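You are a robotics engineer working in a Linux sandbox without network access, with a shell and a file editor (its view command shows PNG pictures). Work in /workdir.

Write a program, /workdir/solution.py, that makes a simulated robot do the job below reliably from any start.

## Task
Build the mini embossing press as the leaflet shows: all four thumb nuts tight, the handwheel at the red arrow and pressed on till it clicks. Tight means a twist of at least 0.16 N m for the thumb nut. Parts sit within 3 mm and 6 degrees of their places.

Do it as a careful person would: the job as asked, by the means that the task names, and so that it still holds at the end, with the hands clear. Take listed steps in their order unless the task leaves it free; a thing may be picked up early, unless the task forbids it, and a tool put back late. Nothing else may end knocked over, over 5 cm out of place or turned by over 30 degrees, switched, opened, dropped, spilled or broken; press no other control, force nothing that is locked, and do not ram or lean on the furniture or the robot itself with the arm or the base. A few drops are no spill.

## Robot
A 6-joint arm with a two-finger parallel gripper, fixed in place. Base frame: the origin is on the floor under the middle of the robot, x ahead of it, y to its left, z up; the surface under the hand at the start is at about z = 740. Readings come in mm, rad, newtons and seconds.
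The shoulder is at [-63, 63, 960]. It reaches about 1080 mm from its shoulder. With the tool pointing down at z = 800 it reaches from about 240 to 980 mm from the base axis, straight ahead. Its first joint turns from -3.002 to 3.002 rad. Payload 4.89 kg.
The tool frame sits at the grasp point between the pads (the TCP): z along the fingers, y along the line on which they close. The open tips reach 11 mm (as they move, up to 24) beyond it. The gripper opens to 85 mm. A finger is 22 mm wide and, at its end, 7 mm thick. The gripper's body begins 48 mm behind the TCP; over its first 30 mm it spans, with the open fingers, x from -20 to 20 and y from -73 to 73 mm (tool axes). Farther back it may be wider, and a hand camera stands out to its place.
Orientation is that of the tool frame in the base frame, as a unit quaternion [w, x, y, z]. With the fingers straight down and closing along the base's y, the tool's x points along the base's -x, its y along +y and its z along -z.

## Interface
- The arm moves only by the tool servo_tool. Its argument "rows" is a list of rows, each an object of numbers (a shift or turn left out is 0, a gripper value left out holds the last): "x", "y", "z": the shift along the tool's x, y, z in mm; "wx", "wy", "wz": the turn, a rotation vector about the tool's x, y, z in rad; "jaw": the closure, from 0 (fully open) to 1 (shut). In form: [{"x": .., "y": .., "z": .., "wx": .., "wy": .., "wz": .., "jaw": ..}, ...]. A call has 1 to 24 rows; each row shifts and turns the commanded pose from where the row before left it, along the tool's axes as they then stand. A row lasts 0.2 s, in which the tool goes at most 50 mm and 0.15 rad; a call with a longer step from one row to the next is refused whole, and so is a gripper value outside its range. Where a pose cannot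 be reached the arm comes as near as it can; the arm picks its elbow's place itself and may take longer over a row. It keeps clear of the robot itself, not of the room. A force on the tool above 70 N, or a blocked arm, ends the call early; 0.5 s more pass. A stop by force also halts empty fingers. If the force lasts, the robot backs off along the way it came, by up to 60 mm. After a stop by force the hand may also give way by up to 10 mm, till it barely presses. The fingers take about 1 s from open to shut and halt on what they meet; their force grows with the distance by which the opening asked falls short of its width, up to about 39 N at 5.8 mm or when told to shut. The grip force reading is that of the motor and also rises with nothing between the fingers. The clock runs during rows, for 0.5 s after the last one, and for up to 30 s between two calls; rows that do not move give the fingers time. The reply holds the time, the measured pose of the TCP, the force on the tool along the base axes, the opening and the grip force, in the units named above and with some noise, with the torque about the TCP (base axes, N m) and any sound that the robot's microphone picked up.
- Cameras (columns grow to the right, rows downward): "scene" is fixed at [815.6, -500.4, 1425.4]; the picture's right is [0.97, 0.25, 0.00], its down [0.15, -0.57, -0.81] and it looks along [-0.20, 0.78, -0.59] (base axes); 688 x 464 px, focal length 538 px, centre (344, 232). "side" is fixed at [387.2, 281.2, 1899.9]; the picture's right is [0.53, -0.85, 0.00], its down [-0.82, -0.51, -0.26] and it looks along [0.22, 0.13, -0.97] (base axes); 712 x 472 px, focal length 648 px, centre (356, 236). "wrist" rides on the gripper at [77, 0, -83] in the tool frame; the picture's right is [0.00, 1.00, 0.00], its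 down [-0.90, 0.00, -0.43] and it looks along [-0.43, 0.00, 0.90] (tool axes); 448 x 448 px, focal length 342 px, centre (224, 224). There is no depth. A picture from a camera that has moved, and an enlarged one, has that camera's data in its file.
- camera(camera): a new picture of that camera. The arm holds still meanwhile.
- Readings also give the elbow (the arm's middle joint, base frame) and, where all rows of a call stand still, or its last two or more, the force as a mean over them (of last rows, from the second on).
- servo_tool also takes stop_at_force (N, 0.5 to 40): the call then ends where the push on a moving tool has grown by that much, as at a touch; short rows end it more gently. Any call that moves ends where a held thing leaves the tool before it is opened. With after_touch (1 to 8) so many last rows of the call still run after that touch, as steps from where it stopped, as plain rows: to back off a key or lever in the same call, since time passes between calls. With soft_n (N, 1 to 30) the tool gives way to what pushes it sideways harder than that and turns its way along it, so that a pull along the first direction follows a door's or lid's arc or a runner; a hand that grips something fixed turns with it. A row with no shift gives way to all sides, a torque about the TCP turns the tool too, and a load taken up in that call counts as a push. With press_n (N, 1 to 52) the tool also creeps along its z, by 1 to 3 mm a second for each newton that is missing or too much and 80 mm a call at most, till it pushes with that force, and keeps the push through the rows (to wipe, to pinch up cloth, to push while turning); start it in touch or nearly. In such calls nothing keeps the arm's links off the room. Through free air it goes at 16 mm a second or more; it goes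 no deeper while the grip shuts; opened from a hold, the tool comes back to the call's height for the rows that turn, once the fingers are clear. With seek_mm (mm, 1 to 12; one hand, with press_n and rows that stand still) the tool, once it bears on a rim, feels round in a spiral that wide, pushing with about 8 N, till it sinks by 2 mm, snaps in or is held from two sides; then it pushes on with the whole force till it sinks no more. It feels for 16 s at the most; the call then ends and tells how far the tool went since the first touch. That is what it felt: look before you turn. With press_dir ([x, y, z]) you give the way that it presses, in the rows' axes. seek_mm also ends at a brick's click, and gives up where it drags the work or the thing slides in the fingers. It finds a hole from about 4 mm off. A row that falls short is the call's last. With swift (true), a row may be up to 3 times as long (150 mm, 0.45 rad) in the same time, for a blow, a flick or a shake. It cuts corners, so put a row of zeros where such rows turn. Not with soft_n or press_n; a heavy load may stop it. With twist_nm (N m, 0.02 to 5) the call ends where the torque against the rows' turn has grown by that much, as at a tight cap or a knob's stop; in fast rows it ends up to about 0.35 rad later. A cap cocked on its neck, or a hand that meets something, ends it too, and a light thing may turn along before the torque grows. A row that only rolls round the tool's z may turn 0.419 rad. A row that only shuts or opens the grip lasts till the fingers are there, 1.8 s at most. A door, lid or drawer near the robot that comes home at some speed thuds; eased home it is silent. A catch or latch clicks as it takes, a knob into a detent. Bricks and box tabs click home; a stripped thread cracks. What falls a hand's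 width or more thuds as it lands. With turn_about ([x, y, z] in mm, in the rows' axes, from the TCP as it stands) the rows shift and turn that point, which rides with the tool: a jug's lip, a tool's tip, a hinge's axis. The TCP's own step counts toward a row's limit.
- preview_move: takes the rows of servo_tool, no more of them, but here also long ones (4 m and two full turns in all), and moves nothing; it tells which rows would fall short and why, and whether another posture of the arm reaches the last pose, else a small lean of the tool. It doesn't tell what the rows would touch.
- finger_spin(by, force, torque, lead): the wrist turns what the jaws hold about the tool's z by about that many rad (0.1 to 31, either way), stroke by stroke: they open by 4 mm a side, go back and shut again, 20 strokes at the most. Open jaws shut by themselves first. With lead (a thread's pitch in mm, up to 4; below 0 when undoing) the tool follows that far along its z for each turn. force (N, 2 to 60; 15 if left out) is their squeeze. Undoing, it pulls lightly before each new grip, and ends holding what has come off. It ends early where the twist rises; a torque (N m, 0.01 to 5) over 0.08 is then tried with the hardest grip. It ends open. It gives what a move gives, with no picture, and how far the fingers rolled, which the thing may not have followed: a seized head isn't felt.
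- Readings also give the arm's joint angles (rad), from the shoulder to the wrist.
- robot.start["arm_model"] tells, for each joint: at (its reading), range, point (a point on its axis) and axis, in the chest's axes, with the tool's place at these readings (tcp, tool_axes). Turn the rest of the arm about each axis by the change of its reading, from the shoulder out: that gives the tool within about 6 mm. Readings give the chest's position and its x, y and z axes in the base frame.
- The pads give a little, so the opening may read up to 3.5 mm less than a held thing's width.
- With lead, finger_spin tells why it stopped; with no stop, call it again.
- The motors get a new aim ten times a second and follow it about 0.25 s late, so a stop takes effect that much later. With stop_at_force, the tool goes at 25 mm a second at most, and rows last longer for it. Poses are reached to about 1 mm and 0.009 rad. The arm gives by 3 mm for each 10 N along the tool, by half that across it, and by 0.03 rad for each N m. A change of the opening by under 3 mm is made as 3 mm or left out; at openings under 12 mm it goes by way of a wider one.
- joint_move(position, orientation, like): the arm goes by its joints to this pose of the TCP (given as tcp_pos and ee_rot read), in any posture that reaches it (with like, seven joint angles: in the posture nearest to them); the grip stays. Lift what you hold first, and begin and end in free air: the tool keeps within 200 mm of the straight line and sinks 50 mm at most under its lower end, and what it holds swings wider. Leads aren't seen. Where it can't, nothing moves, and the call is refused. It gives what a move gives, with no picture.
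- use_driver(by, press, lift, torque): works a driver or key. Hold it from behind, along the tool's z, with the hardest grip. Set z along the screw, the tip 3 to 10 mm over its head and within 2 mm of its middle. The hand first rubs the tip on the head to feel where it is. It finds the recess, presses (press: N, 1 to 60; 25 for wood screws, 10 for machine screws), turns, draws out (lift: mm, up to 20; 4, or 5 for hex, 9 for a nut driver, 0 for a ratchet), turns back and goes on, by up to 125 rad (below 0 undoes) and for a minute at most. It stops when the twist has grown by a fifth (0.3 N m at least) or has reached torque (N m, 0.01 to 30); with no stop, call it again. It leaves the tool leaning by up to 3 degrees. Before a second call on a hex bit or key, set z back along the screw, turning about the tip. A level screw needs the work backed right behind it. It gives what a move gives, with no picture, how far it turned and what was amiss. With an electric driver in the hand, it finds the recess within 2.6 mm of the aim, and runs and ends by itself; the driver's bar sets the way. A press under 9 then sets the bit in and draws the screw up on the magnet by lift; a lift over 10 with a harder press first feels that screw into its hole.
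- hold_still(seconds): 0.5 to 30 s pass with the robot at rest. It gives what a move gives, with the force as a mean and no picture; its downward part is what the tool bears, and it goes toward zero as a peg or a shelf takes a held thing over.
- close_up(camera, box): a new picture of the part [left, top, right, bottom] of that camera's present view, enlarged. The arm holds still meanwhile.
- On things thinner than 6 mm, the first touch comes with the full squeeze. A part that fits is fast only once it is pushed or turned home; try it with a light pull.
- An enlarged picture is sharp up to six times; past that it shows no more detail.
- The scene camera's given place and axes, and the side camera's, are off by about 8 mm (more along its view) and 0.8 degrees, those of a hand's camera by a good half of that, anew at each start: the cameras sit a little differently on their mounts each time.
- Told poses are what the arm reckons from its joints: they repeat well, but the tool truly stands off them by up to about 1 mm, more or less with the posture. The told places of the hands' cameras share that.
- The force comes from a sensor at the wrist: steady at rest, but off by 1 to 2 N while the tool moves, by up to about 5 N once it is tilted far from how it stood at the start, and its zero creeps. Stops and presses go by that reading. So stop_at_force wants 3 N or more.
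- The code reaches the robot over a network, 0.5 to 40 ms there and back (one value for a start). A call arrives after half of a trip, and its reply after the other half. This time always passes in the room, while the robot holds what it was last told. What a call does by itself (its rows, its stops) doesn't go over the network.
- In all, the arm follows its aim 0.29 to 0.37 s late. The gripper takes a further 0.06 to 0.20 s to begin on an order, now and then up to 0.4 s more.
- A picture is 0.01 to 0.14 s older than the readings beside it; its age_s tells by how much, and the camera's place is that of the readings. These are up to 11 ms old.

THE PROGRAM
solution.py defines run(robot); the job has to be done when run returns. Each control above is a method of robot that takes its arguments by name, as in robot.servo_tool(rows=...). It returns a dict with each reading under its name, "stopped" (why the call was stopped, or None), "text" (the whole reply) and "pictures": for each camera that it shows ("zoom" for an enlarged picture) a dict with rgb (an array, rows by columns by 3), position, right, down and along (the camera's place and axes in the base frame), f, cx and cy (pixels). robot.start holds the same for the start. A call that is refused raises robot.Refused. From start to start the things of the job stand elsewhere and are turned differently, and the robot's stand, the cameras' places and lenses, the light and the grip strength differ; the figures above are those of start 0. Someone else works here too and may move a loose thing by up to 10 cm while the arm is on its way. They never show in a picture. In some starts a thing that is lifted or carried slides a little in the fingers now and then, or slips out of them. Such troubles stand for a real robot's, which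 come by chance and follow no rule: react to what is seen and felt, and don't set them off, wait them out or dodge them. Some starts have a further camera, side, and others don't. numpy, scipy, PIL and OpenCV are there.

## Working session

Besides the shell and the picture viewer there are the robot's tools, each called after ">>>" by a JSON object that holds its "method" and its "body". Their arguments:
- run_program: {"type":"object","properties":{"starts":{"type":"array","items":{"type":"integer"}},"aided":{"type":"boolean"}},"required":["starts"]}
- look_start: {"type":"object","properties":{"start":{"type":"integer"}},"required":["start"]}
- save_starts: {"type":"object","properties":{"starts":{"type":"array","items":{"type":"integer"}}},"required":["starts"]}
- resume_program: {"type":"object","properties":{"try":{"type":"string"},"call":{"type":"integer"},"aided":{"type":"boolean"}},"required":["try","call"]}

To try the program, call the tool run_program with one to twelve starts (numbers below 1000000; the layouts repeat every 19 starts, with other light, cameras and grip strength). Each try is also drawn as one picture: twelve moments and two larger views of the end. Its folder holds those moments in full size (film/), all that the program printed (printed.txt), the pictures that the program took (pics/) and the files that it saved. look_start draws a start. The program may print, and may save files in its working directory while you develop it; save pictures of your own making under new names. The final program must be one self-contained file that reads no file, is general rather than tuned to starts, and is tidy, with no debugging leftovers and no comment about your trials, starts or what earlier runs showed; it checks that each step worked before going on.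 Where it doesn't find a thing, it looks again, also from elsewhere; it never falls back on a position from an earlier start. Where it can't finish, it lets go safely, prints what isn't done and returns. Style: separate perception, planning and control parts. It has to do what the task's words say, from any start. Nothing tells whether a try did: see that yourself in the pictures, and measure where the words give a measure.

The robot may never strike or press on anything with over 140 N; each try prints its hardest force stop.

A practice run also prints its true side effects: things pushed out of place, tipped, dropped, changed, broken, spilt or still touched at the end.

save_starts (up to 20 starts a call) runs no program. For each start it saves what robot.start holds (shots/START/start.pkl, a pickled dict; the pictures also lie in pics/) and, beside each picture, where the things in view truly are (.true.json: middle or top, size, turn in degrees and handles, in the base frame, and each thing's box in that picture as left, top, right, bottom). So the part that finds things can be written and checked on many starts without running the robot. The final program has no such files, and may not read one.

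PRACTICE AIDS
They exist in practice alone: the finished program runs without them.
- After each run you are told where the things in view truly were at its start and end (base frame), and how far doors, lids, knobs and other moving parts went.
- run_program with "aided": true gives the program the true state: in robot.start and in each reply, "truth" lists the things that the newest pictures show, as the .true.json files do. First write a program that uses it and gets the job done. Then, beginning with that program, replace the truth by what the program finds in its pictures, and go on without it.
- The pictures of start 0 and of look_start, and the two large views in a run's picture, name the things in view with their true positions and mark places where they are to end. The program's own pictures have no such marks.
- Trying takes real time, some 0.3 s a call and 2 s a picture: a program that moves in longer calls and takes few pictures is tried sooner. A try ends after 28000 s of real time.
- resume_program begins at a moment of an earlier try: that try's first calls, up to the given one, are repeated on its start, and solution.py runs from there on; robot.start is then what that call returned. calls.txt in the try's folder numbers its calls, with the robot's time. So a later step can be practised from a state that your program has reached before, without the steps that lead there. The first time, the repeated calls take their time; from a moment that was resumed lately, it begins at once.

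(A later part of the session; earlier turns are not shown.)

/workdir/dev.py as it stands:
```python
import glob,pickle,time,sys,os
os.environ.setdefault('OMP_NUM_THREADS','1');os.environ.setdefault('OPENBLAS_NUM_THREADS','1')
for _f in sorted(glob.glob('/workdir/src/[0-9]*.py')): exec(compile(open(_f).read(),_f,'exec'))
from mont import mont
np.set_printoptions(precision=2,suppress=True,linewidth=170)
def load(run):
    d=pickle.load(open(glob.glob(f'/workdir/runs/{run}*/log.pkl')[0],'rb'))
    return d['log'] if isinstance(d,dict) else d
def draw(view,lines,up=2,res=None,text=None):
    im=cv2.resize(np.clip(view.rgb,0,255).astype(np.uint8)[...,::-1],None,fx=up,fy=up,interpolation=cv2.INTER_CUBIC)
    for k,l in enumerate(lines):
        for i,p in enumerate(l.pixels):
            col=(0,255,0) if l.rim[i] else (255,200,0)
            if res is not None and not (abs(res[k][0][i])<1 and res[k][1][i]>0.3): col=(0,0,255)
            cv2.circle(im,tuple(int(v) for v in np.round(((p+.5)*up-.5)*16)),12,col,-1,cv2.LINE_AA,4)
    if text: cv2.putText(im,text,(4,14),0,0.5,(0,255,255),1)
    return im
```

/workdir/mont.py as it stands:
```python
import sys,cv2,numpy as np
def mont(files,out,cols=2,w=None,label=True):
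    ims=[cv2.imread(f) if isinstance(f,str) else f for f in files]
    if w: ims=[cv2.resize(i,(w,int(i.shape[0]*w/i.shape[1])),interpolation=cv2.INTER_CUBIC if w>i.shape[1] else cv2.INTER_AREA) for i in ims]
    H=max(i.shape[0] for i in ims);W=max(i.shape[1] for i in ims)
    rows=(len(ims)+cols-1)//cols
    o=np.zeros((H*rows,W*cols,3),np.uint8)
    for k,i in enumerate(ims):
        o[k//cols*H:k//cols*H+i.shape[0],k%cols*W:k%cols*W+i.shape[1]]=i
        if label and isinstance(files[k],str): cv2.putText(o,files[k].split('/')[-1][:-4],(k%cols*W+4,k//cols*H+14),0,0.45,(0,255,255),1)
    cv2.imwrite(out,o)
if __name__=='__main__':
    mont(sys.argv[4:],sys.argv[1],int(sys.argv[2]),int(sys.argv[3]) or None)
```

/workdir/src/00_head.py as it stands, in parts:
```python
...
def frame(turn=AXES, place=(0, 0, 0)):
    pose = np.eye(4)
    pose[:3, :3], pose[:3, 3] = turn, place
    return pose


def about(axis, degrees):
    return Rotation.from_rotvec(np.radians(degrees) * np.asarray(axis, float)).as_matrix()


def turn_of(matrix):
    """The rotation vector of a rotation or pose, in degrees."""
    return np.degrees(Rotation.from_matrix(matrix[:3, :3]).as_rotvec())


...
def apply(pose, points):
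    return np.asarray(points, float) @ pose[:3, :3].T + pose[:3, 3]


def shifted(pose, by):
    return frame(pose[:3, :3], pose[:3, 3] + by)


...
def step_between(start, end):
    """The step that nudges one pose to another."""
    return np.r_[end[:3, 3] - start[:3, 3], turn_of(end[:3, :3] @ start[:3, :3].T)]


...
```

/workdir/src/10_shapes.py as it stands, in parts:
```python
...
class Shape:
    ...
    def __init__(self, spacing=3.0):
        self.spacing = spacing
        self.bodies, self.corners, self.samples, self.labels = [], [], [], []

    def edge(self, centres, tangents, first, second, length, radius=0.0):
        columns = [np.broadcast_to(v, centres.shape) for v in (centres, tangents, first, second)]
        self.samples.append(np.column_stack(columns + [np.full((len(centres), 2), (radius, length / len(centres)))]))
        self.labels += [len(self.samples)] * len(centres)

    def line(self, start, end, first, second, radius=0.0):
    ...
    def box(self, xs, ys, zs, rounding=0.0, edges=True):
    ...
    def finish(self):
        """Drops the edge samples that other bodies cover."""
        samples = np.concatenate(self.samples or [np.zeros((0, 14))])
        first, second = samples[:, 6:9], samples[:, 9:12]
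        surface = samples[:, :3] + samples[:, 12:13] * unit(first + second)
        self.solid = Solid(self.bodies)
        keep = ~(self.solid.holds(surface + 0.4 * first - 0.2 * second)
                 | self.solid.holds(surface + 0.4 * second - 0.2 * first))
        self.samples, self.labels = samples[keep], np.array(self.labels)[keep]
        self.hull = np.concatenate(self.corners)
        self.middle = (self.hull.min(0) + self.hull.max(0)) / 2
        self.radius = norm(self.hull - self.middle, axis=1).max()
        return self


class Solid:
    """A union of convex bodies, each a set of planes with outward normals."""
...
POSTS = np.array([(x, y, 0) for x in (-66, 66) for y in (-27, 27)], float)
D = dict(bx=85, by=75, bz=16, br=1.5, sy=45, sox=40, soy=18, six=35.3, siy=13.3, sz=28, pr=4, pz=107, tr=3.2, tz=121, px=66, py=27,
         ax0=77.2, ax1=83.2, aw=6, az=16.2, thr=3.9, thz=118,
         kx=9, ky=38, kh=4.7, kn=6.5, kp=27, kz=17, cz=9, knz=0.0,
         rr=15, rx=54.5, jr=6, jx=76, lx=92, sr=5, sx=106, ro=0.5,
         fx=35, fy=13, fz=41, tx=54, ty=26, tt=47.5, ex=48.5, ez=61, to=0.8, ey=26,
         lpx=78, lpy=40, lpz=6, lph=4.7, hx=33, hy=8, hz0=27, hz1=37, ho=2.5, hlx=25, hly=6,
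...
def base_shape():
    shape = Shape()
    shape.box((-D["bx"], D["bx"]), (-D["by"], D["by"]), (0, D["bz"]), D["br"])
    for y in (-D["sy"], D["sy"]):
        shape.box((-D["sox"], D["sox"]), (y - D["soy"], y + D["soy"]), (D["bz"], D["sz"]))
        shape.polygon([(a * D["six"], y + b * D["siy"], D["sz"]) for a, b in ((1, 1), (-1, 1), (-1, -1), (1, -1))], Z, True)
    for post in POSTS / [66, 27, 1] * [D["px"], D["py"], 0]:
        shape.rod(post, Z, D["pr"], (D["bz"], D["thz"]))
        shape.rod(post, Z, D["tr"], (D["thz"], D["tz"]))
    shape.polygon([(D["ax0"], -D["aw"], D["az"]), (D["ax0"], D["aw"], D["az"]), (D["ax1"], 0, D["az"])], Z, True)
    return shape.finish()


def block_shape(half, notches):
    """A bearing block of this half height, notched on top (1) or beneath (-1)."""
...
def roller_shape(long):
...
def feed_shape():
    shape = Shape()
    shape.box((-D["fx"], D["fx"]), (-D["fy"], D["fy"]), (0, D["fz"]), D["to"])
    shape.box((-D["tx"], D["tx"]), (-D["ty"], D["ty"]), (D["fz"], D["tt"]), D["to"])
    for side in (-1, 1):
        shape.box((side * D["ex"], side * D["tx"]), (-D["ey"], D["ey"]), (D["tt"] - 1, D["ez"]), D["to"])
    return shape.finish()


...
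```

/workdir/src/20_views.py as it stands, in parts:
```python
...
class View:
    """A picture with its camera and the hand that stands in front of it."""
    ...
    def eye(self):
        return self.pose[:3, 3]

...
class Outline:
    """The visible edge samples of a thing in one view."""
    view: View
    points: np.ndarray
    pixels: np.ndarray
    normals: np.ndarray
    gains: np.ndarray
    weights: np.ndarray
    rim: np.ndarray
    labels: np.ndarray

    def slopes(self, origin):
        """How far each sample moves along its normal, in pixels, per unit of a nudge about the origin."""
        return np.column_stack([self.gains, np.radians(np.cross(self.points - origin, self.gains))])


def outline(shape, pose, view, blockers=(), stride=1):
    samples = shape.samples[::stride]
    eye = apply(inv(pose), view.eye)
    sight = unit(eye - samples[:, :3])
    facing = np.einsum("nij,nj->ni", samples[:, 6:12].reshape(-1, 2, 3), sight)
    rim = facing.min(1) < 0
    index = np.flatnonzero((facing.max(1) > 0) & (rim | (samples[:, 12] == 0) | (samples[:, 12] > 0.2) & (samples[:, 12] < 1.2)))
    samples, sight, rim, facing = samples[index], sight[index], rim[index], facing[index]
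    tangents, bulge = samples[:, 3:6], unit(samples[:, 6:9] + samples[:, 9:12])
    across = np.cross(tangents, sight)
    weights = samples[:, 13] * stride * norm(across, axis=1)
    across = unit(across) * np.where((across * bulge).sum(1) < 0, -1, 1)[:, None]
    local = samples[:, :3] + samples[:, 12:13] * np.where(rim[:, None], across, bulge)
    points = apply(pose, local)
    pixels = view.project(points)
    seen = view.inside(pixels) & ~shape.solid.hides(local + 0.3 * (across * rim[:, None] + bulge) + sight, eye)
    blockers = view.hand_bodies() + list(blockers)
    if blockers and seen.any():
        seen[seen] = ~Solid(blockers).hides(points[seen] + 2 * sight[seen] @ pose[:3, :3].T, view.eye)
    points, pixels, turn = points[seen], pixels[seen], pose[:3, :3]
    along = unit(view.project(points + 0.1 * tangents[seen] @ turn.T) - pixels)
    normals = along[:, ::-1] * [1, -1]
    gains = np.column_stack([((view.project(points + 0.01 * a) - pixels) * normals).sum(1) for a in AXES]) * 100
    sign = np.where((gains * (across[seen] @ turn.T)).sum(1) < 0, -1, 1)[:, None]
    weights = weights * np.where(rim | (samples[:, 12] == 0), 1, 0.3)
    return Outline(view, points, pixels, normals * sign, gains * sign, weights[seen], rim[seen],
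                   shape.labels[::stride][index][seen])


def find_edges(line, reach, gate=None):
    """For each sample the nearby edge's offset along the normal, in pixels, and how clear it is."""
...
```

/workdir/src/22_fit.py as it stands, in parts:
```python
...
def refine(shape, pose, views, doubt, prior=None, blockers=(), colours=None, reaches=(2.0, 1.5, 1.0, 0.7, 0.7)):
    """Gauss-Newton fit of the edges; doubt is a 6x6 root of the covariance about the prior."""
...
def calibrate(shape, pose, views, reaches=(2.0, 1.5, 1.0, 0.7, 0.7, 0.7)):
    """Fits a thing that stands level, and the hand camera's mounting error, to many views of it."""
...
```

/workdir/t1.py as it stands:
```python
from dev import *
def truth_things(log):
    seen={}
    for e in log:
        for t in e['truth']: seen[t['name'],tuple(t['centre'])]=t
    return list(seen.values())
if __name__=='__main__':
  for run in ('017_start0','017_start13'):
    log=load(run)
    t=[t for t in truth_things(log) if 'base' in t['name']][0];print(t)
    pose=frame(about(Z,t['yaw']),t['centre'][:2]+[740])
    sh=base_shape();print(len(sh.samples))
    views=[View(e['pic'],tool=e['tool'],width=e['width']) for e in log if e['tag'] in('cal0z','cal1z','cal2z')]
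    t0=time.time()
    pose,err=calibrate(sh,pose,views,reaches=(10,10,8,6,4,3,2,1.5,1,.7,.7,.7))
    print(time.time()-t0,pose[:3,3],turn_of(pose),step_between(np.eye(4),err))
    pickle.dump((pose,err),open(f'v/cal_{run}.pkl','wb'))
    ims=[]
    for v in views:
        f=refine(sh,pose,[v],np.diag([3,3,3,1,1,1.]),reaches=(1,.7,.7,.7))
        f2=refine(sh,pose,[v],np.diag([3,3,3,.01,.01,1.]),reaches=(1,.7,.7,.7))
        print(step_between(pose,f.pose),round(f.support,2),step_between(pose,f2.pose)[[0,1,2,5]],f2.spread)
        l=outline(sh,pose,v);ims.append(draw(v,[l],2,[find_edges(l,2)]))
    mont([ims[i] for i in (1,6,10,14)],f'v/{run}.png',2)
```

View /workdir/v/017_start0.png

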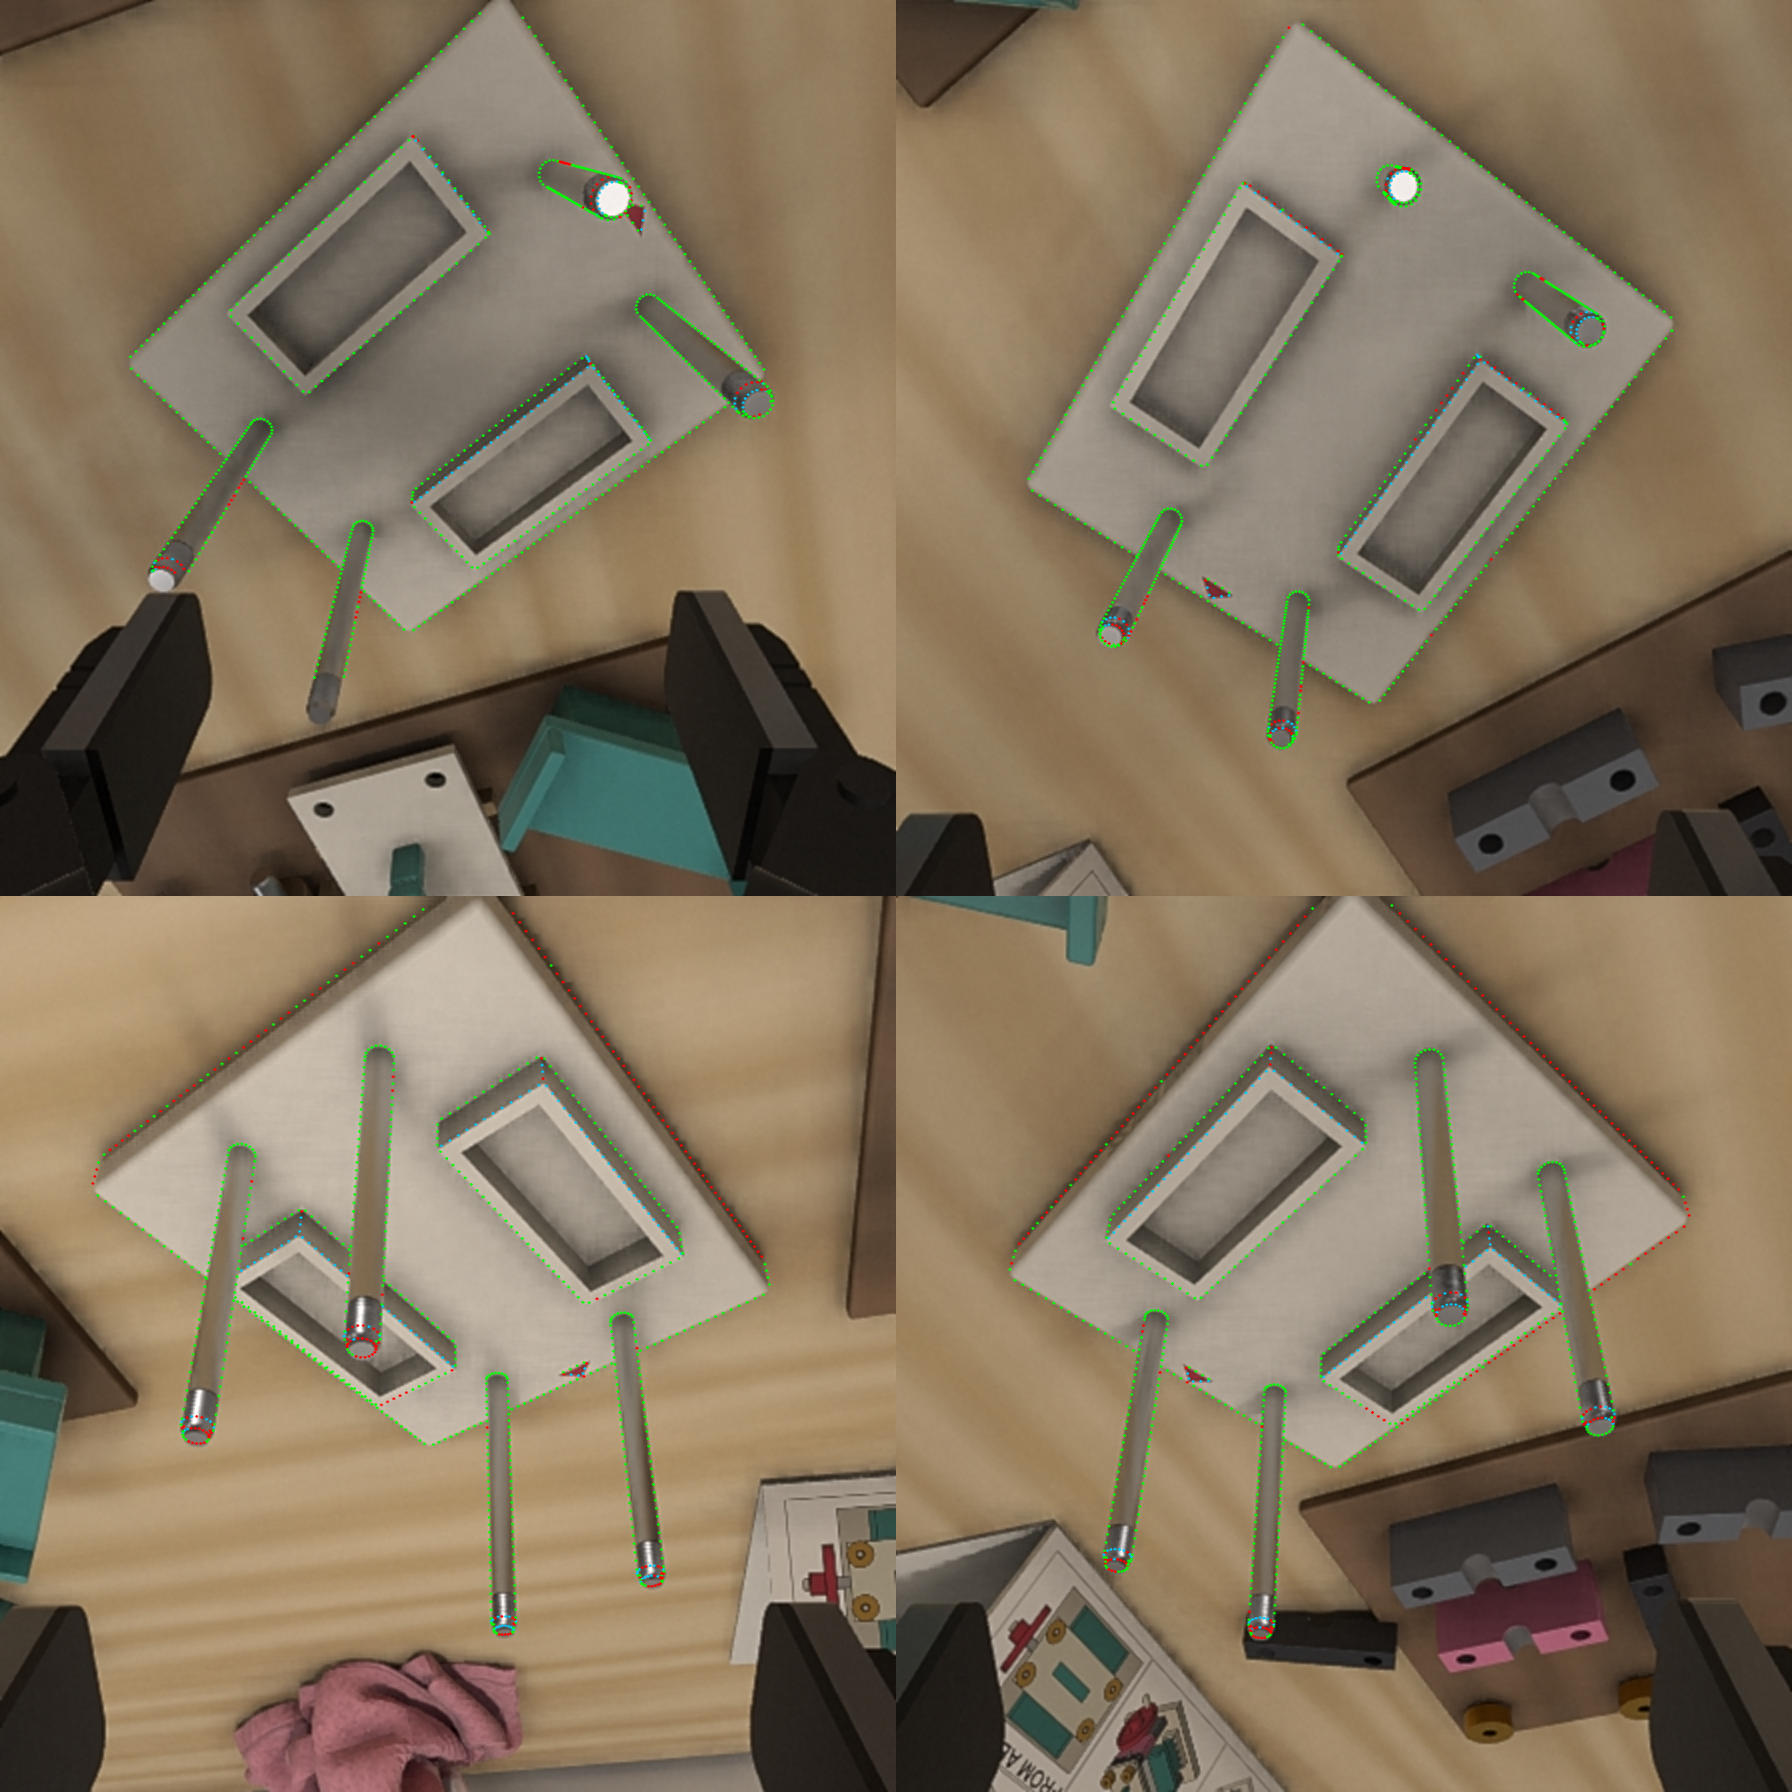

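```bash
cd /workdir && python - <<'E'
s=open('src/10_shapes.py').read()
a=s.index('        """Drops the edge samples');b=s.index('        self.hull = np.concatenate(self.corners)')
s=s[:a]+'''        self.samples = np.concatenate(self.samples or [np.zeros((0, 14))])
        self.solid = Solid(self.bodies)
'''+s[b:]
s=s.replace('self.bodies, self.corners, self.samples, self.labels = [], [], [], []','self.bodies, self.corners, self.samples = [], [], []')
s=s.replace('        self.labels += [len(self.samples)] * len(centres)\n','')
s=s.replace('''shape.box((-D["tx"], D["tx"]), (-D["ty"], D["ty"]), (D["fz"], D["tt"]), D["to"])''','''shape.box((-D["ex"] - 2, D["ex"] + 2), (-D["ty"], D["ty"]), (D["fz"], D["tt"]), D["to"])''')
s=s.replace('''(D["tt"] - 1, D["ez"])''','''(D["fz"], D["ez"])''')
open('src/10_shapes.py','w').write(s)
s=open('src/20_views.py').read()
s=s.replace('shape.labels[::stride][index][seen])','index[seen] * stride)').replace('labels: np.ndarray','index: np.ndarray')
open('src/20_views.py','w').write(s)
E
cat > dims.py <<'E'
from dev import *
from t1 import truth_things
def solve_dims(build,groups,keys,its=4,reach=(1.5,1,.7,.7),slack=(.3,.06),sd=1.5):
    """groups: [pose,views,doubt]"""
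    D0=dict(D)
    for rc in reach:
        sh=build();ds=[]
        for k in keys:
            for h in (1e-3,-1e-3):
                D[k]+=h;s2=build();D[k]-=h
                if s2.samples.shape==sh.samples.shape: break
            ds.append((s2.samples-sh.samples)/h)
        n=len(keys);H=np.eye(n)/sd**2;b=np.array([D0[k]-D[k] for k in keys])/sd**2;sups=[]
        for g in groups:
            f=refine(sh,g[0],g[1],g[2],prior=g[3] if len(g)>3 else None,reaches=(rc,rc));g[0]=pose=f.pose;sups.append(f.support)
            Hg=np.zeros((n+6,n+6));bg=np.zeros(n+6)
            for v in g[1]:
                l=outline(sh,pose,v)
                if len(l.points)<5: continue
                sc=np.median(norm(l.gains,axis=1));r=max(rc*sc,1.5);off,cl=find_edges(l,r);noise=np.hypot(.45,.2*sc)
                w=l.weights/3*cl/(1+(off/max(noise,.45*r))**2)**2/noise**2
                S=sh.samples[l.index];dirs=(apply(inv(pose),l.points)-S[:,:3])/np.maximum(S[:,12:13],1e-9)*(S[:,12:13]>0)
                Jd=np.column_stack([((d[l.index,:3]+d[l.index,12:13]*dirs)@pose[:3,:3].T*l.gains).sum(1) for d in ds])
                Jp=l.slopes(pose[:3,3]);J=np.column_stack([Jd,Jp,Jp]);Hv=J.T@(J*w[:,None]);bv=J.T@(w*off)
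                Hv[-6:,-6:]+=np.diag(np.repeat(slack,3)**-2.);K=Hv[:-6,-6:]@inv(Hv[-6:,-6:])
                Hg+=Hv[:-6,:-6]-K@Hv[-6:,:-6];bg+=bv[:-6]-K@bv[-6:]
            Hg[-6:,-6:]+=inv(g[2]@g[2].T);K=Hg[:-6,-6:]@inv(Hg[-6:,-6:])
            H+=Hg[:-6,:-6]-K@Hg[-6:,:-6];b+=bg[:-6]-K@bg[-6:]
        C=inv(H);x=C@b
        for k,d in zip(keys,x): D[k]+=d
    print('support',np.array(sups));print(', '.join(f'{k}={D[k]:.2f}({s:.2f})' for k,s in zip(keys,np.sqrt(np.diag(C)))))
    return build()
if __name__=='__main__':
    groups=[]
    for run in ('017_start0','017_start13'):
        log=load(run);pose,err=pickle.load(open(f'v/cal_{run}.pkl','rb'))
        groups.append([pose,[View(e['pic'],err,tool=e['tool'],width=e['width']) for e in log if e['tag'] in('cal0z','cal1z','cal2z')],np.diag([3,3,3,.1,.1,1])])
    keys='bx by bz br sy sox soy six siy sz pr tr tz thz ax0 ax1 aw az'.split()
    sh=solve_dims(base_shape,groups,keys)
    for g,run in zip(groups,('017_start0','017_start13')):
        pose,err=calibrate(sh,g[0],g[1]);print(pose[:3,3],turn_of(pose),step_between(np.eye(4),err));g[0]=pose
    sh=solve_dims(base_shape,groups,keys)
    for g,run in zip(groups,('017_start0','017_start13')):
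        pose,err=calibrate(sh,g[0],g[1]);print(pose[:3,3],turn_of(pose),step_between(np.eye(4),err));g[0]=pose
        pickle.dump((pose,err),open(f'v/cal_{run}.pkl','wb'))
        print(np.array([step_between(pose,refine(sh,pose,[v],np.diag([3,3,3,1,1,1.]),reaches=(1,.7,.7,.7)).pose) for v in g[1]]))
E
python dims.py
```

```text
support [0.82 0.84]
bx=84.95(0.02), by=74.95(0.02), bz=14.49(0.10), br=3.15(0.08), sy=45.01(0.01), sox=40.05(0.01), soy=18.08(0.01), six=35.31(0.01), siy=13.30(0.01), sz=26.40(0.08), pr=3.93(0.01), tr=3.00(0.01), tz=119.86(0.10), thz=117.04(0.10), ax0=77.03(0.04), ax1=82.88(0.09), aw=7.13(0.12), az=14.53(0.12)
[682.82 397.52 740.93] [-0.02 -0.1  69.31] [ 3.62  5.99 -6.58 -0.26 -0.52  0.22]
[746.15 487.83 741.32] [ -0.03  -0.01 163.04] [  3.25  -0.7  -11.22  -0.6    0.04   0.26]
support [0.83 0.85]
bx=84.95(0.02), by=74.95(0.02), bz=14.44(0.10), br=3.20(0.08), sy=45.00(0.01), sox=40.05(0.01), soy=18.07(0.01), six=35.30(0.01), siy=13.30(0.01), sz=26.37(0.08), pr=3.93(0.01), tr=2.99(0.01), tz=119.81(0.09), thz=117.66(0.09), ax0=77.01(0.04), ax1=82.88(0.09), aw=7.14(0.12), az=14.46(0.12)
[682.81 397.52 740.96] [-0.02 -0.1  69.31] [ 3.61  6.01 -6.53 -0.26 -0.52  0.22]
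[[ 0.11 -0.66 -0.66 -0.06  0.04 -0.14]
 [-0.09 -0.17 -0.12 -0.01 -0.03  0.05]
 [-0.15 -0.11  0.16  0.04  0.01  0.02]
 [-0.06  0.09  0.17  0.02  0.04  0.21]
 [-0.29  0.05 -0.15 -0.01  0.04  0.1 ]
 [-0.12 -0.06 -0.08 -0.01  0.06 -0.01]
 [ 0.19  0.1  -0.    0.02  0.01 -0.08]
 [ 0.27  0.14  0.03  0.05 -0.01 -0.04]
 [-0.07  0.24 -0.27  0.05 -0.01 -0.08]
 [ 0.38 -0.07 -0.15  0.   -0.06 -0.09]
 [ 0.07  0.16  0.12 -0.05 -0.05 -0.02]
 [-0.11  0.48  0.14  0.03 -0.01 -0.  ]
 [-0.7   0.01 -0.57  0.05  0.18 -0.03]
 [-0.05 -0.07 -0.19 -0.07  0.05 -0.03]
 [ 0.3  -0.07 -0.16  0.02 -0.06  0.01]
 [-0.08 -0.15  1.01 -0.01 -0.04  0.01]]
[746.15 487.83 741.34] [ -0.03  -0.02 163.03] [  3.28  -0.7  -11.16  -0.6    0.03   0.28]
[[-0.31 -0.64 -0.55 -0.1   0.13 -0.06]
 [-0.11 -0.06  0.17  0.02 -0.   -0.01]
 [-0.03  0.07  0.05 -0.01  0.01 -0.01]
 [-0.06 -0.03 -0.14  0.02  0.02  0.01]
 [ 0.1   0.22  0.01  0.01 -0.01  0.06]
 [ 0.05 -0.15  0.69  0.03 -0.01 -0.  ]
 [ 0.11  0.22 -0.1   0.04 -0.02 -0.02]
 [-0.16 -0.05  0.26 -0.    0.    0.02]
 [-0.1   0.06  0.2   0.02  0.01  0.02]
 [-0.12 -0.    0.04  0.   -0.01 -0.09]
 [ 0.29 -0.04 -0.3  -0.02 -0.01  0.01]
 [ 0.48  0.46  0.05  0.02 -0.15 -0.  ]
 [-0.15 -0.04 -0.2   0.03  0.    0.02]
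 [-0.15 -0.04 -0.04  0.02  0.01  0.02]
 [ 0.27  0.07 -0.21  0.03 -0.02  0.  ]
 [-0.14  0.07 -0.02 -0.03  0.04  0.02]]
```

```bash
cd /workdir && python - <<'E'
s=open('src/10_shapes.py').read()
s=s.replace("bx=85, by=75, bz=16, br=1.5, sy=45, sox=40, soy=18, six=35.3, siy=13.3, sz=28, pr=4, pz=107, tr=3.2, tz=121,","bx=85, by=75, bz=16, br=3.0, sy=45, sox=40.05, soy=18.05, six=35.3, siy=13.3, sz=28, pr=3.93, pz=107, tr=3.0, tz=121.35,")
s=s.replace("ax0=77.2, ax1=83.2, aw=6, az=16.2, thr=3.9, thz=118,","ax0=77.0, ax1=83, aw=7, az=16.05, thr=3.9, thz=119,")
s=s.replace('''    shape.box((-D["bx"], D["bx"]), (-D["by"], D["by"]), (0, D["bz"]), D["br"])
''','''    shape.box((-D["bx"], D["bx"]), (-D["by"], D["by"]), (0, D["bz"]), D["br"])
    shape.samples = [edge for edge in shape.samples if edge[:, 2].max() > 8]
''')
open('src/10_shapes.py','w').write(s)
E
cat > t2.py <<'E'
from dims import *
for run in ('017_start0','017_start13'):
    log=load(run);pose,err=pickle.load(open(f'v/cal_{run}.pkl','rb'))
    vs=[View(e['pic'],err,tool=e['tool'],width=e['width']) for e in log if e['tag'] in('cal0z','cal1z','cal2z')][1:]
    pose,err=calibrate(base_shape(),shifted(pose,-1.5*Z),vs);print(pose[:3,3],turn_of(pose),step_between(np.eye(4),err));pickle.dump((pose,err),open(f'v/cal_{run}.pkl','wb'))
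B={'foot bearing':lambda:block_shape(D['kz'],(1,)),'double bearing':lambda:block_shape(D['kz'],(1,-1)),'bearing cap':lambda:block_shape(D['cz'],(-1,)),
 'long drive roller':lambda:roller_shape(True),'short idle roller':lambda:roller_shape(False),'feed table':feed_shape,'handle plate':plate_shape,'thumb nut':nut_shape,'wheel':wheel_shape}
G={k:[] for k in B};ims=[]
for run in ('017_start0','017_start13'):
    log=load(run);_,err=pickle.load(open(f'v/cal_{run}.pkl','rb'))
    zs=[e for e in log if e['tag']=='partz']
    for a,b in zip(zs[::2],zs[1::2]):
        t=a['thing'];sh=B[t['name']]();vs=[View(e['pic'],err,tool=e['tool'],width=e['width']) for e in (a,b)]
        if t['tilt']>0 and 'roller' not in t['name']: continue
        yaws=[t['yaw']]
        if 'roller' in t['name']: yaws=[t['yaw']+90,t['yaw']-90]
        if 'nut' in t['name']: yaws=[t['yaw'],t['yaw']+15]
        fs=[]
        for yaw in yaws:
            R=about(Z,yaw);pose=frame(R,t['centre']-R@sh.middle)
            fs.append(refine(sh,pose,vs,np.diag([2,2,2,1,1,2.]),reaches=(2,2,1.5,1,.7,.7)));fs[-1].d=step_between(pose,fs[-1].pose);fs[-1].yaw=yaw-t['yaw']
        f=max(fs,key=lambda f:f.score)
        print(t['name'],f.yaw,f.d,round(f.support,2),round(f.score))
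        G[t['name']].append([f.pose,vs,np.diag([2,2,2,1,1,2.])])
        l=outline(sh,f.pose,vs[0]);ims.append(draw(vs[0],[l],1,[find_edges(l,2)]))
mont(ims[:16],'v/a.png',4)
pickle.dump(G,open('v/G.pkl','wb'))
E
python t2.py
```

```text
[682.81 397.56 739.29] [-0.02 -0.1  69.31] [ 3.68  6.   -6.59 -0.26 -0.53  0.22]
[746.17 487.87 739.65] [ -0.03  -0.02 163.06] [  3.25  -0.74 -11.17  -0.61   0.05   0.25]
long drive roller -90.0 [ 0.26 -0.47 -0.83  0.45  0.42 -0.32] 0.54 215
short idle roller 90.0 [ 0.36 -0.01 -0.06  0.71  0.74  0.  ] 0.48 135
handle plate 0.0 [ 0.78  0.25 -0.06 -0.03 -0.13 -0.31] 0.85 917
feed table 0.0 [ 0.96  0.05 -0.48 -0.13 -0.2  -0.09] 0.76 457
feed table 0.0 [ 0.2   0.41 -0.76 -0.12 -0.2  -0.28] 0.76 376
foot bearing 0.0 [ 0.66  0.83 -0.99 -0.46 -0.39  0.01] 0.58 202
foot bearing 0.0 [ 1.06 -0.06 -2.34  0.22 -0.08  0.47] 0.75 339
double bearing 0.0 [ 0.41 -0.06 -1.32  0.01 -0.02  0.06] 0.86 419
bearing cap 0.0 [ 0.91  0.7  -2.01  0.9  -0.76  0.18] 0.71 284
thumb nut 0.0 [ 1.27  0.92 -0.78  0.81 -0.49  0.08] 0.8 157
thumb nut 0.0 [ 0.36  0.07 -1.    0.79 -0.45  0.1 ] 0.77 141
thumb nut 0.0 [ 0.55  0.58 -0.15  0.3  -0.43  0.34] 0.79 149
thumb nut 0.0 [ 1.4   0.65  0.18  0.71 -0.63 -0.01] 0.84 163
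long drive roller -90.0 [0.06 0.33 0.06 0.43 0.4  0.06] 0.68 343
short idle roller 90.0 [ 0.57  0.44 -0.05  0.46  0.37  0.06] 0.54 180
handle plate 0.0 [ 0.51  0.75 -0.19 -0.01 -0.13  0.01] 0.85 923
feed table 0.0 [ 0.12  0.22 -0.55  0.26 -0.17 -0.18] 0.75 462
feed table 0.0 [ 0.44  0.48 -0.46 -0.17 -0.3  -0.06] 0.85 438
double bearing 0.0 [ 0.34  1.16 -0.84 -0.19 -0.64 -0.6 ] 0.64 263
foot bearing 0.0 [ 0.76  1.35 -2.05  0.04 -0.02  0.42] 0.81 383
foot bearing 0.0 [ 0.77  0.72 -2.03 -0.22  0.28 -0.1 ] 0.73 328
bearing cap 0.0 [ 0.7   1.06 -1.48 -0.25 -0.01  0.18] 0.85 379
bearing cap 0.0 [-0.3   0.04 -0.73 -0.08 -0.51 -0.11] 0.67 251
thumb nut 0.0 [ 0.14  0.06  0.08  0.69 -0.71 -0.11] 0.9 177
thumb nut 0.0 [ 0.5   0.58  0.27  0.46 -0.38 -0.63] 0.89 185
thumb nut 0.0 [-0.14  0.66  0.13  0.59 -0.46  0.01] 0.91 188
```

View /workdir/v/a.png

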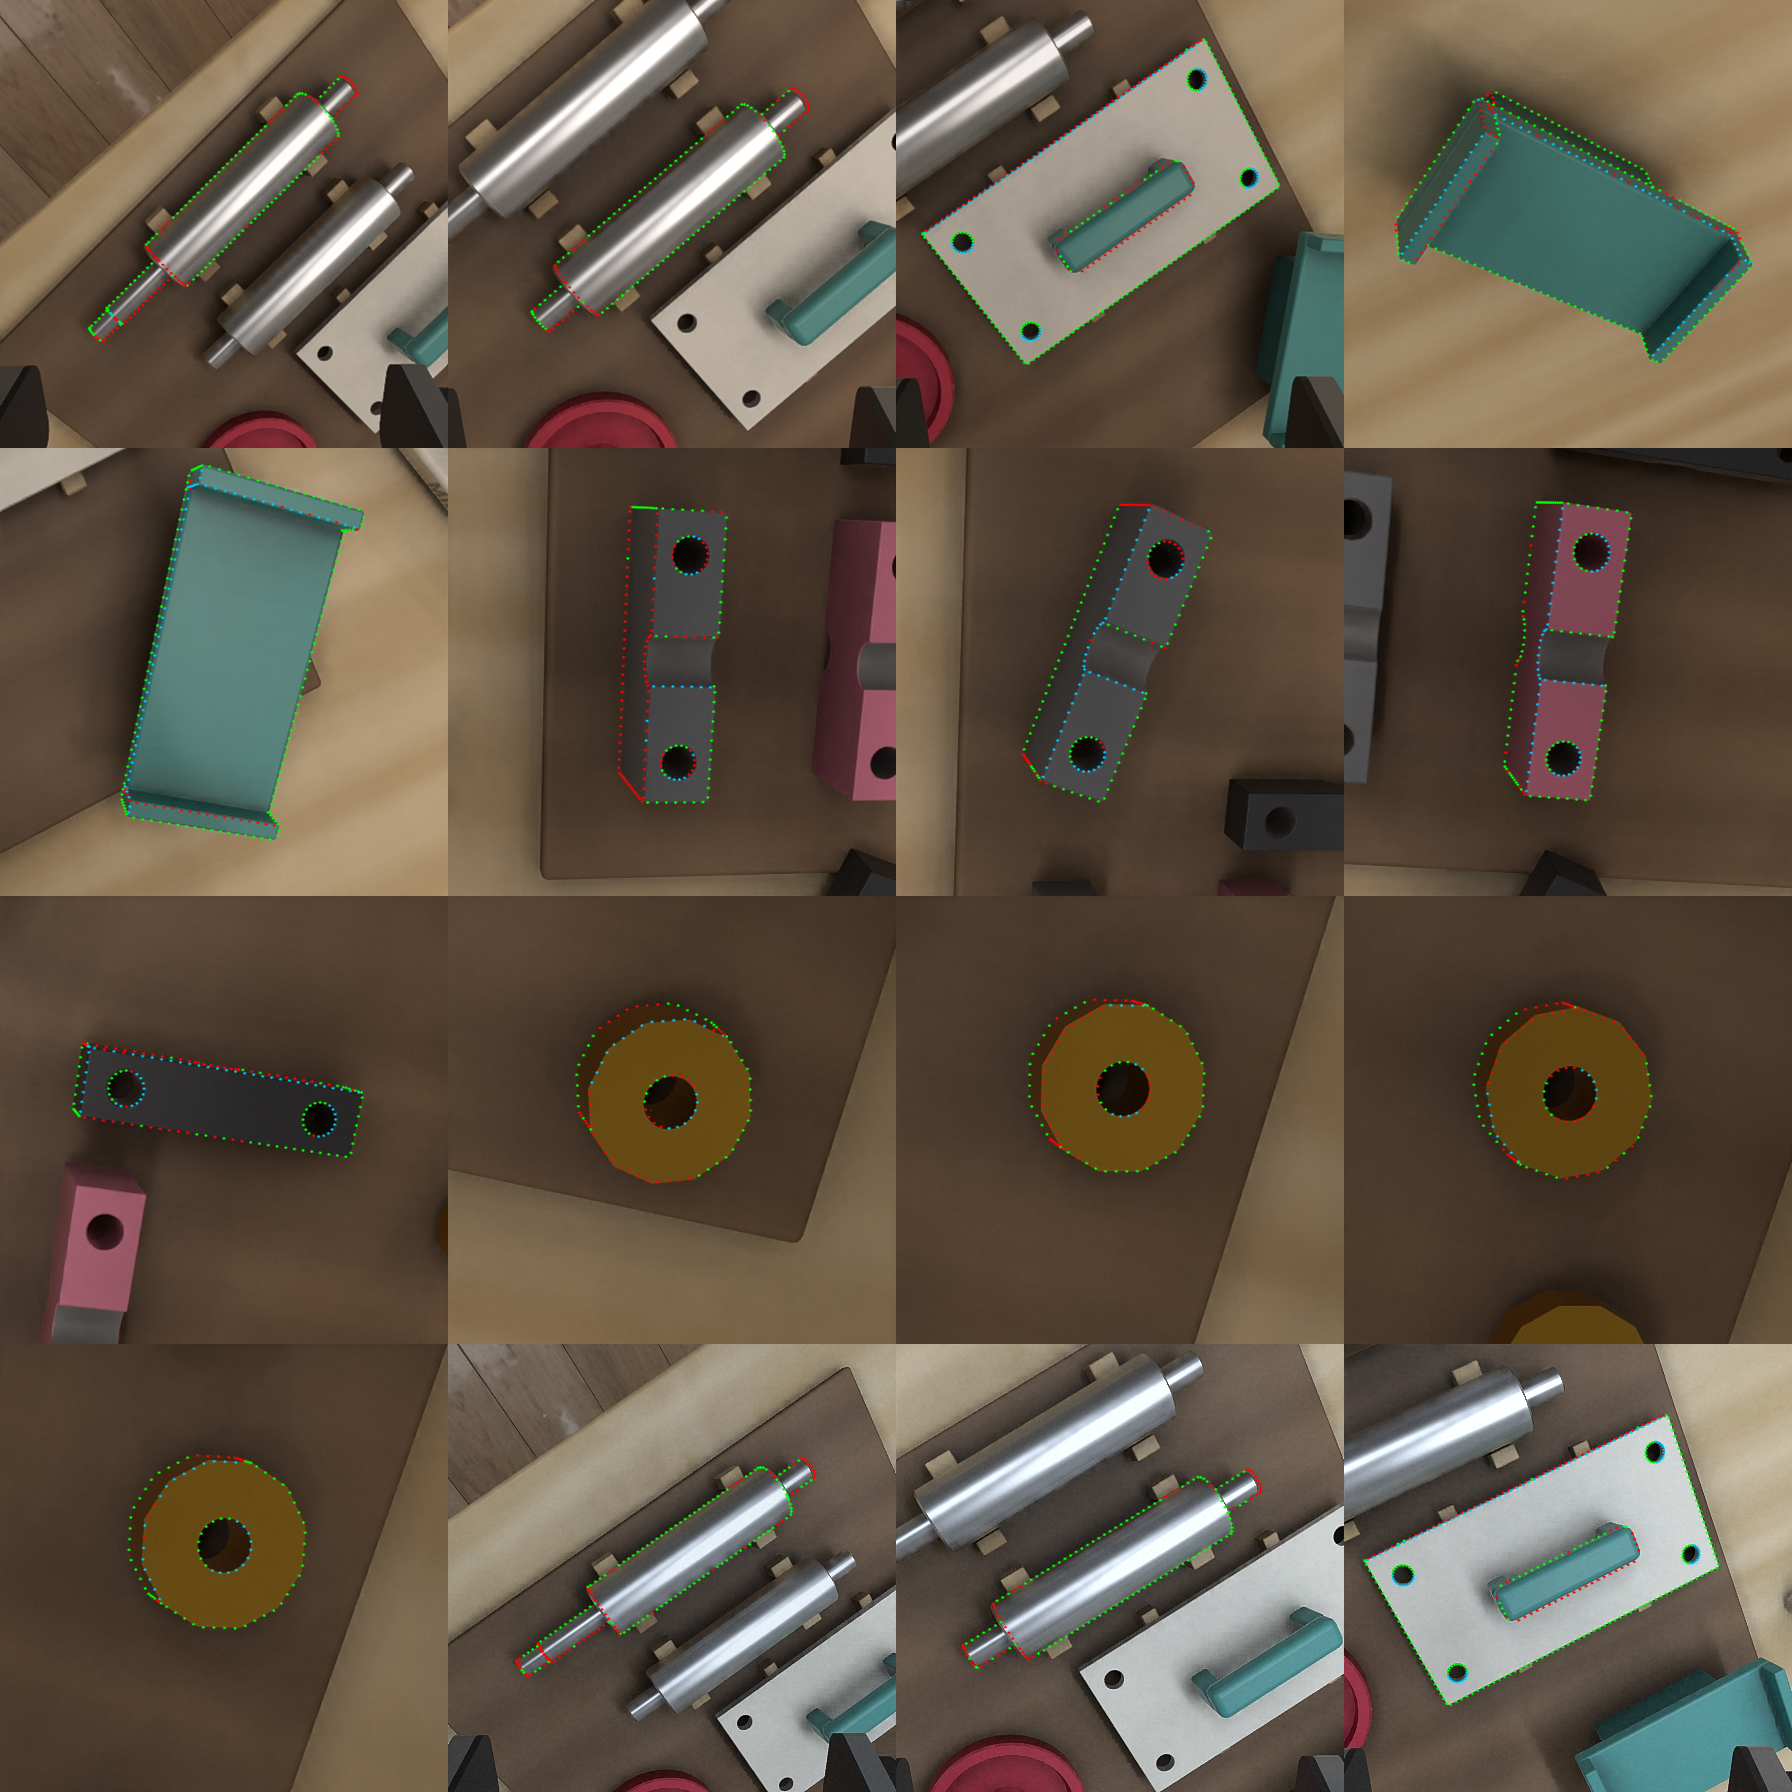

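```bash
cd /workdir && cat > t3.py <<'E'
from dims import *
G=pickle.load(open('v/G.pkl','rb'))
def split(gs): return [[g[0],[v],np.diag([1.5,1.5,1.0,.5,.5,2]),g[0]] for g in gs for v in g[1]]
for name,build,keys in (('foot bearing',lambda:block_shape(D['kz'],(1,)),'kx kh kn kp kz knz'),('double bearing',lambda:block_shape(D['kz'],(1,-1)),'kx kh kn kp kz knz'),('bearing cap',lambda:block_shape(D['cz'],(-1,)),'kx kh kp cz'),
  ('long drive roller',lambda:roller_shape(True),'rr rx jr jx lx sr sx ro'),('short idle roller',lambda:roller_shape(False),'rr rx jr jx ro'),('feed table',feed_shape,'fx fy fz ty tt ex ez to ey'),('handle plate',plate_shape,'lpx lpy lpz lph hx hy hz0 hz1 ho'),('thumb nut',nut_shape,'nr nz0 nh')):
    D0=dict(D);gs=split(G[name]);print(name);sh=solve_dims(build,gs,keys.split(),reach=(2,1.5,1,.7,.7))
    print(np.array([step_between(a[0],b[0]) for a,b in zip(gs[::2],gs[1::2])]))
    G[name]=[draw(g[1][0],[l:=outline(sh,g[0],g[1][0])],2,[find_edges(l,2)])[100:800,100:800] for g in gs[-1:]]
    D.update(D0)
mont([G[k][0] for k in ('long drive roller','short idle roller','feed table','handle plate','thumb nut','bearing cap')],'v/a.png',3)
E
python t3.py
```

```text
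foot bearing
support [0.83 0.94 0.84 0.91 0.89 0.91 0.87 0.89]
kx=8.86(0.01), kh=4.79(0.02), kn=6.77(0.03), kp=27.17(0.03), kz=16.95(0.15), knz=0.54(0.20)
[[ 0.82 -0.88 -0.57  0.21  0.16 -0.04]
 [ 0.54  0.47 -0.84  0.28  0.21 -0.03]
 [ 0.01 -0.3   0.09 -0.11  0.21  0.06]
 [ 0.59 -0.25 -0.36  0.8  -0.05  0.06]]
double bearing
support [0.89 0.94 0.92 0.92]
kx=8.91(0.02), kh=4.76(0.03), kn=6.49(0.04), kp=27.06(0.05), kz=16.94(0.09), knz=-0.03(0.19)
[[ 0.42  0.13 -0.85  0.46 -0.28  0.1 ]
 [ 0.96 -0.91 -0.11 -0.1  -0.48  0.05]]
bearing cap
support [0.82 0.9  0.95 0.92 0.96 0.93]
kx=8.82(0.02), kh=4.89(0.03), kp=27.11(0.04), cz=9.22(0.10)
[[-0.01 -0.16 -0.02 -1.52  2.37  0.06]
 [ 0.4  -0.2  -0.09  0.37  0.69  0.14]
 [ 0.9  -0.15 -0.2   0.07  0.57  0.01]]
long drive roller
support [0.81 0.73 0.85 0.8 ]
rr=15.02(0.03), rx=55.03(0.16), jr=5.68(0.04), jx=75.40(0.18), lx=91.46(0.22), sr=4.61(0.07), sx=105.51(0.26), ro=0.25(0.44)
[[-0.02  1.22  0.01 -0.04 -0.03  0.06]
 [ 0.24 -0.16  0.64  0.01  0.02 -0.06]]
short idle roller
support [0.85 0.69 0.86 0.7 ]
rr=15.02(0.03), rx=54.91(0.16), jr=5.77(0.05), jx=75.11(0.16), ro=0.25(0.42)
[[ 0.65  0.79 -0.62 -0.07 -0.02 -0.22]
 [ 1.06  0.   -0.4   0.04  0.07 -0.02]]
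feed table
support [0.9  0.91 0.94 0.89 0.93 0.92 0.92 0.92]
fx=35.04(0.06), fy=12.97(0.16), fz=40.62(0.21), ty=25.91(0.03), tt=48.09(0.23), ex=48.05(0.05), ez=61.35(0.22), to=0.72(0.13), ey=25.88(0.05)
[[-0.33 -0.86 -0.18 -0.06  0.3   0.08]
 [-0.31  0.24  0.33 -0.44  0.28 -0.06]
 [-0.4  -0.2  -0.26 -0.09  0.01 -0.23]
 [ 0.15 -0.08  0.68 -0.02  0.04  0.03]]
handle plate
support [0.98 0.98 0.97 0.98]
lpx=77.99(0.05), lpy=39.95(0.03), lpz=1.06(0.30), lph=4.75(0.03), hx=33.78(0.09), hy=7.77(0.04), hz0=24.49(0.83), hz1=32.63(0.78), ho=3.84(0.88)
[[ 0.06 -0.15  0.23 -0.29 -0.06 -0.03]
 [ 0.09  0.05  0.58 -0.11 -0.26  0.05]]
thumb nut
support [0.91 0.92 0.88 0.88 0.9  0.91 0.88 0.89 0.94 0.96 0.91 0.93 0.91 0.95]
nr=13.55(0.02), nz0=-3.72(0.14), nh=4.28(0.02)
[[-0.63 -0.13  0.4  -0.07 -0.26  0.37]
 [-0.65  0.43  0.61 -0.1  -0.21  0.33]
 [ 0.04  0.45  0.28 -0.09 -0.31  0.13]
 [-0.05  0.2   0.45 -0.12 -0.22  0.27]
 [ 0.11 -0.32  0.18 -0.04 -0.06  0.15]
 [-0.17 -0.14  0.25 -0.07 -0.07  0.15]
 [-0.12  0.07  0.17 -0.16 -0.08  0.21]]
```

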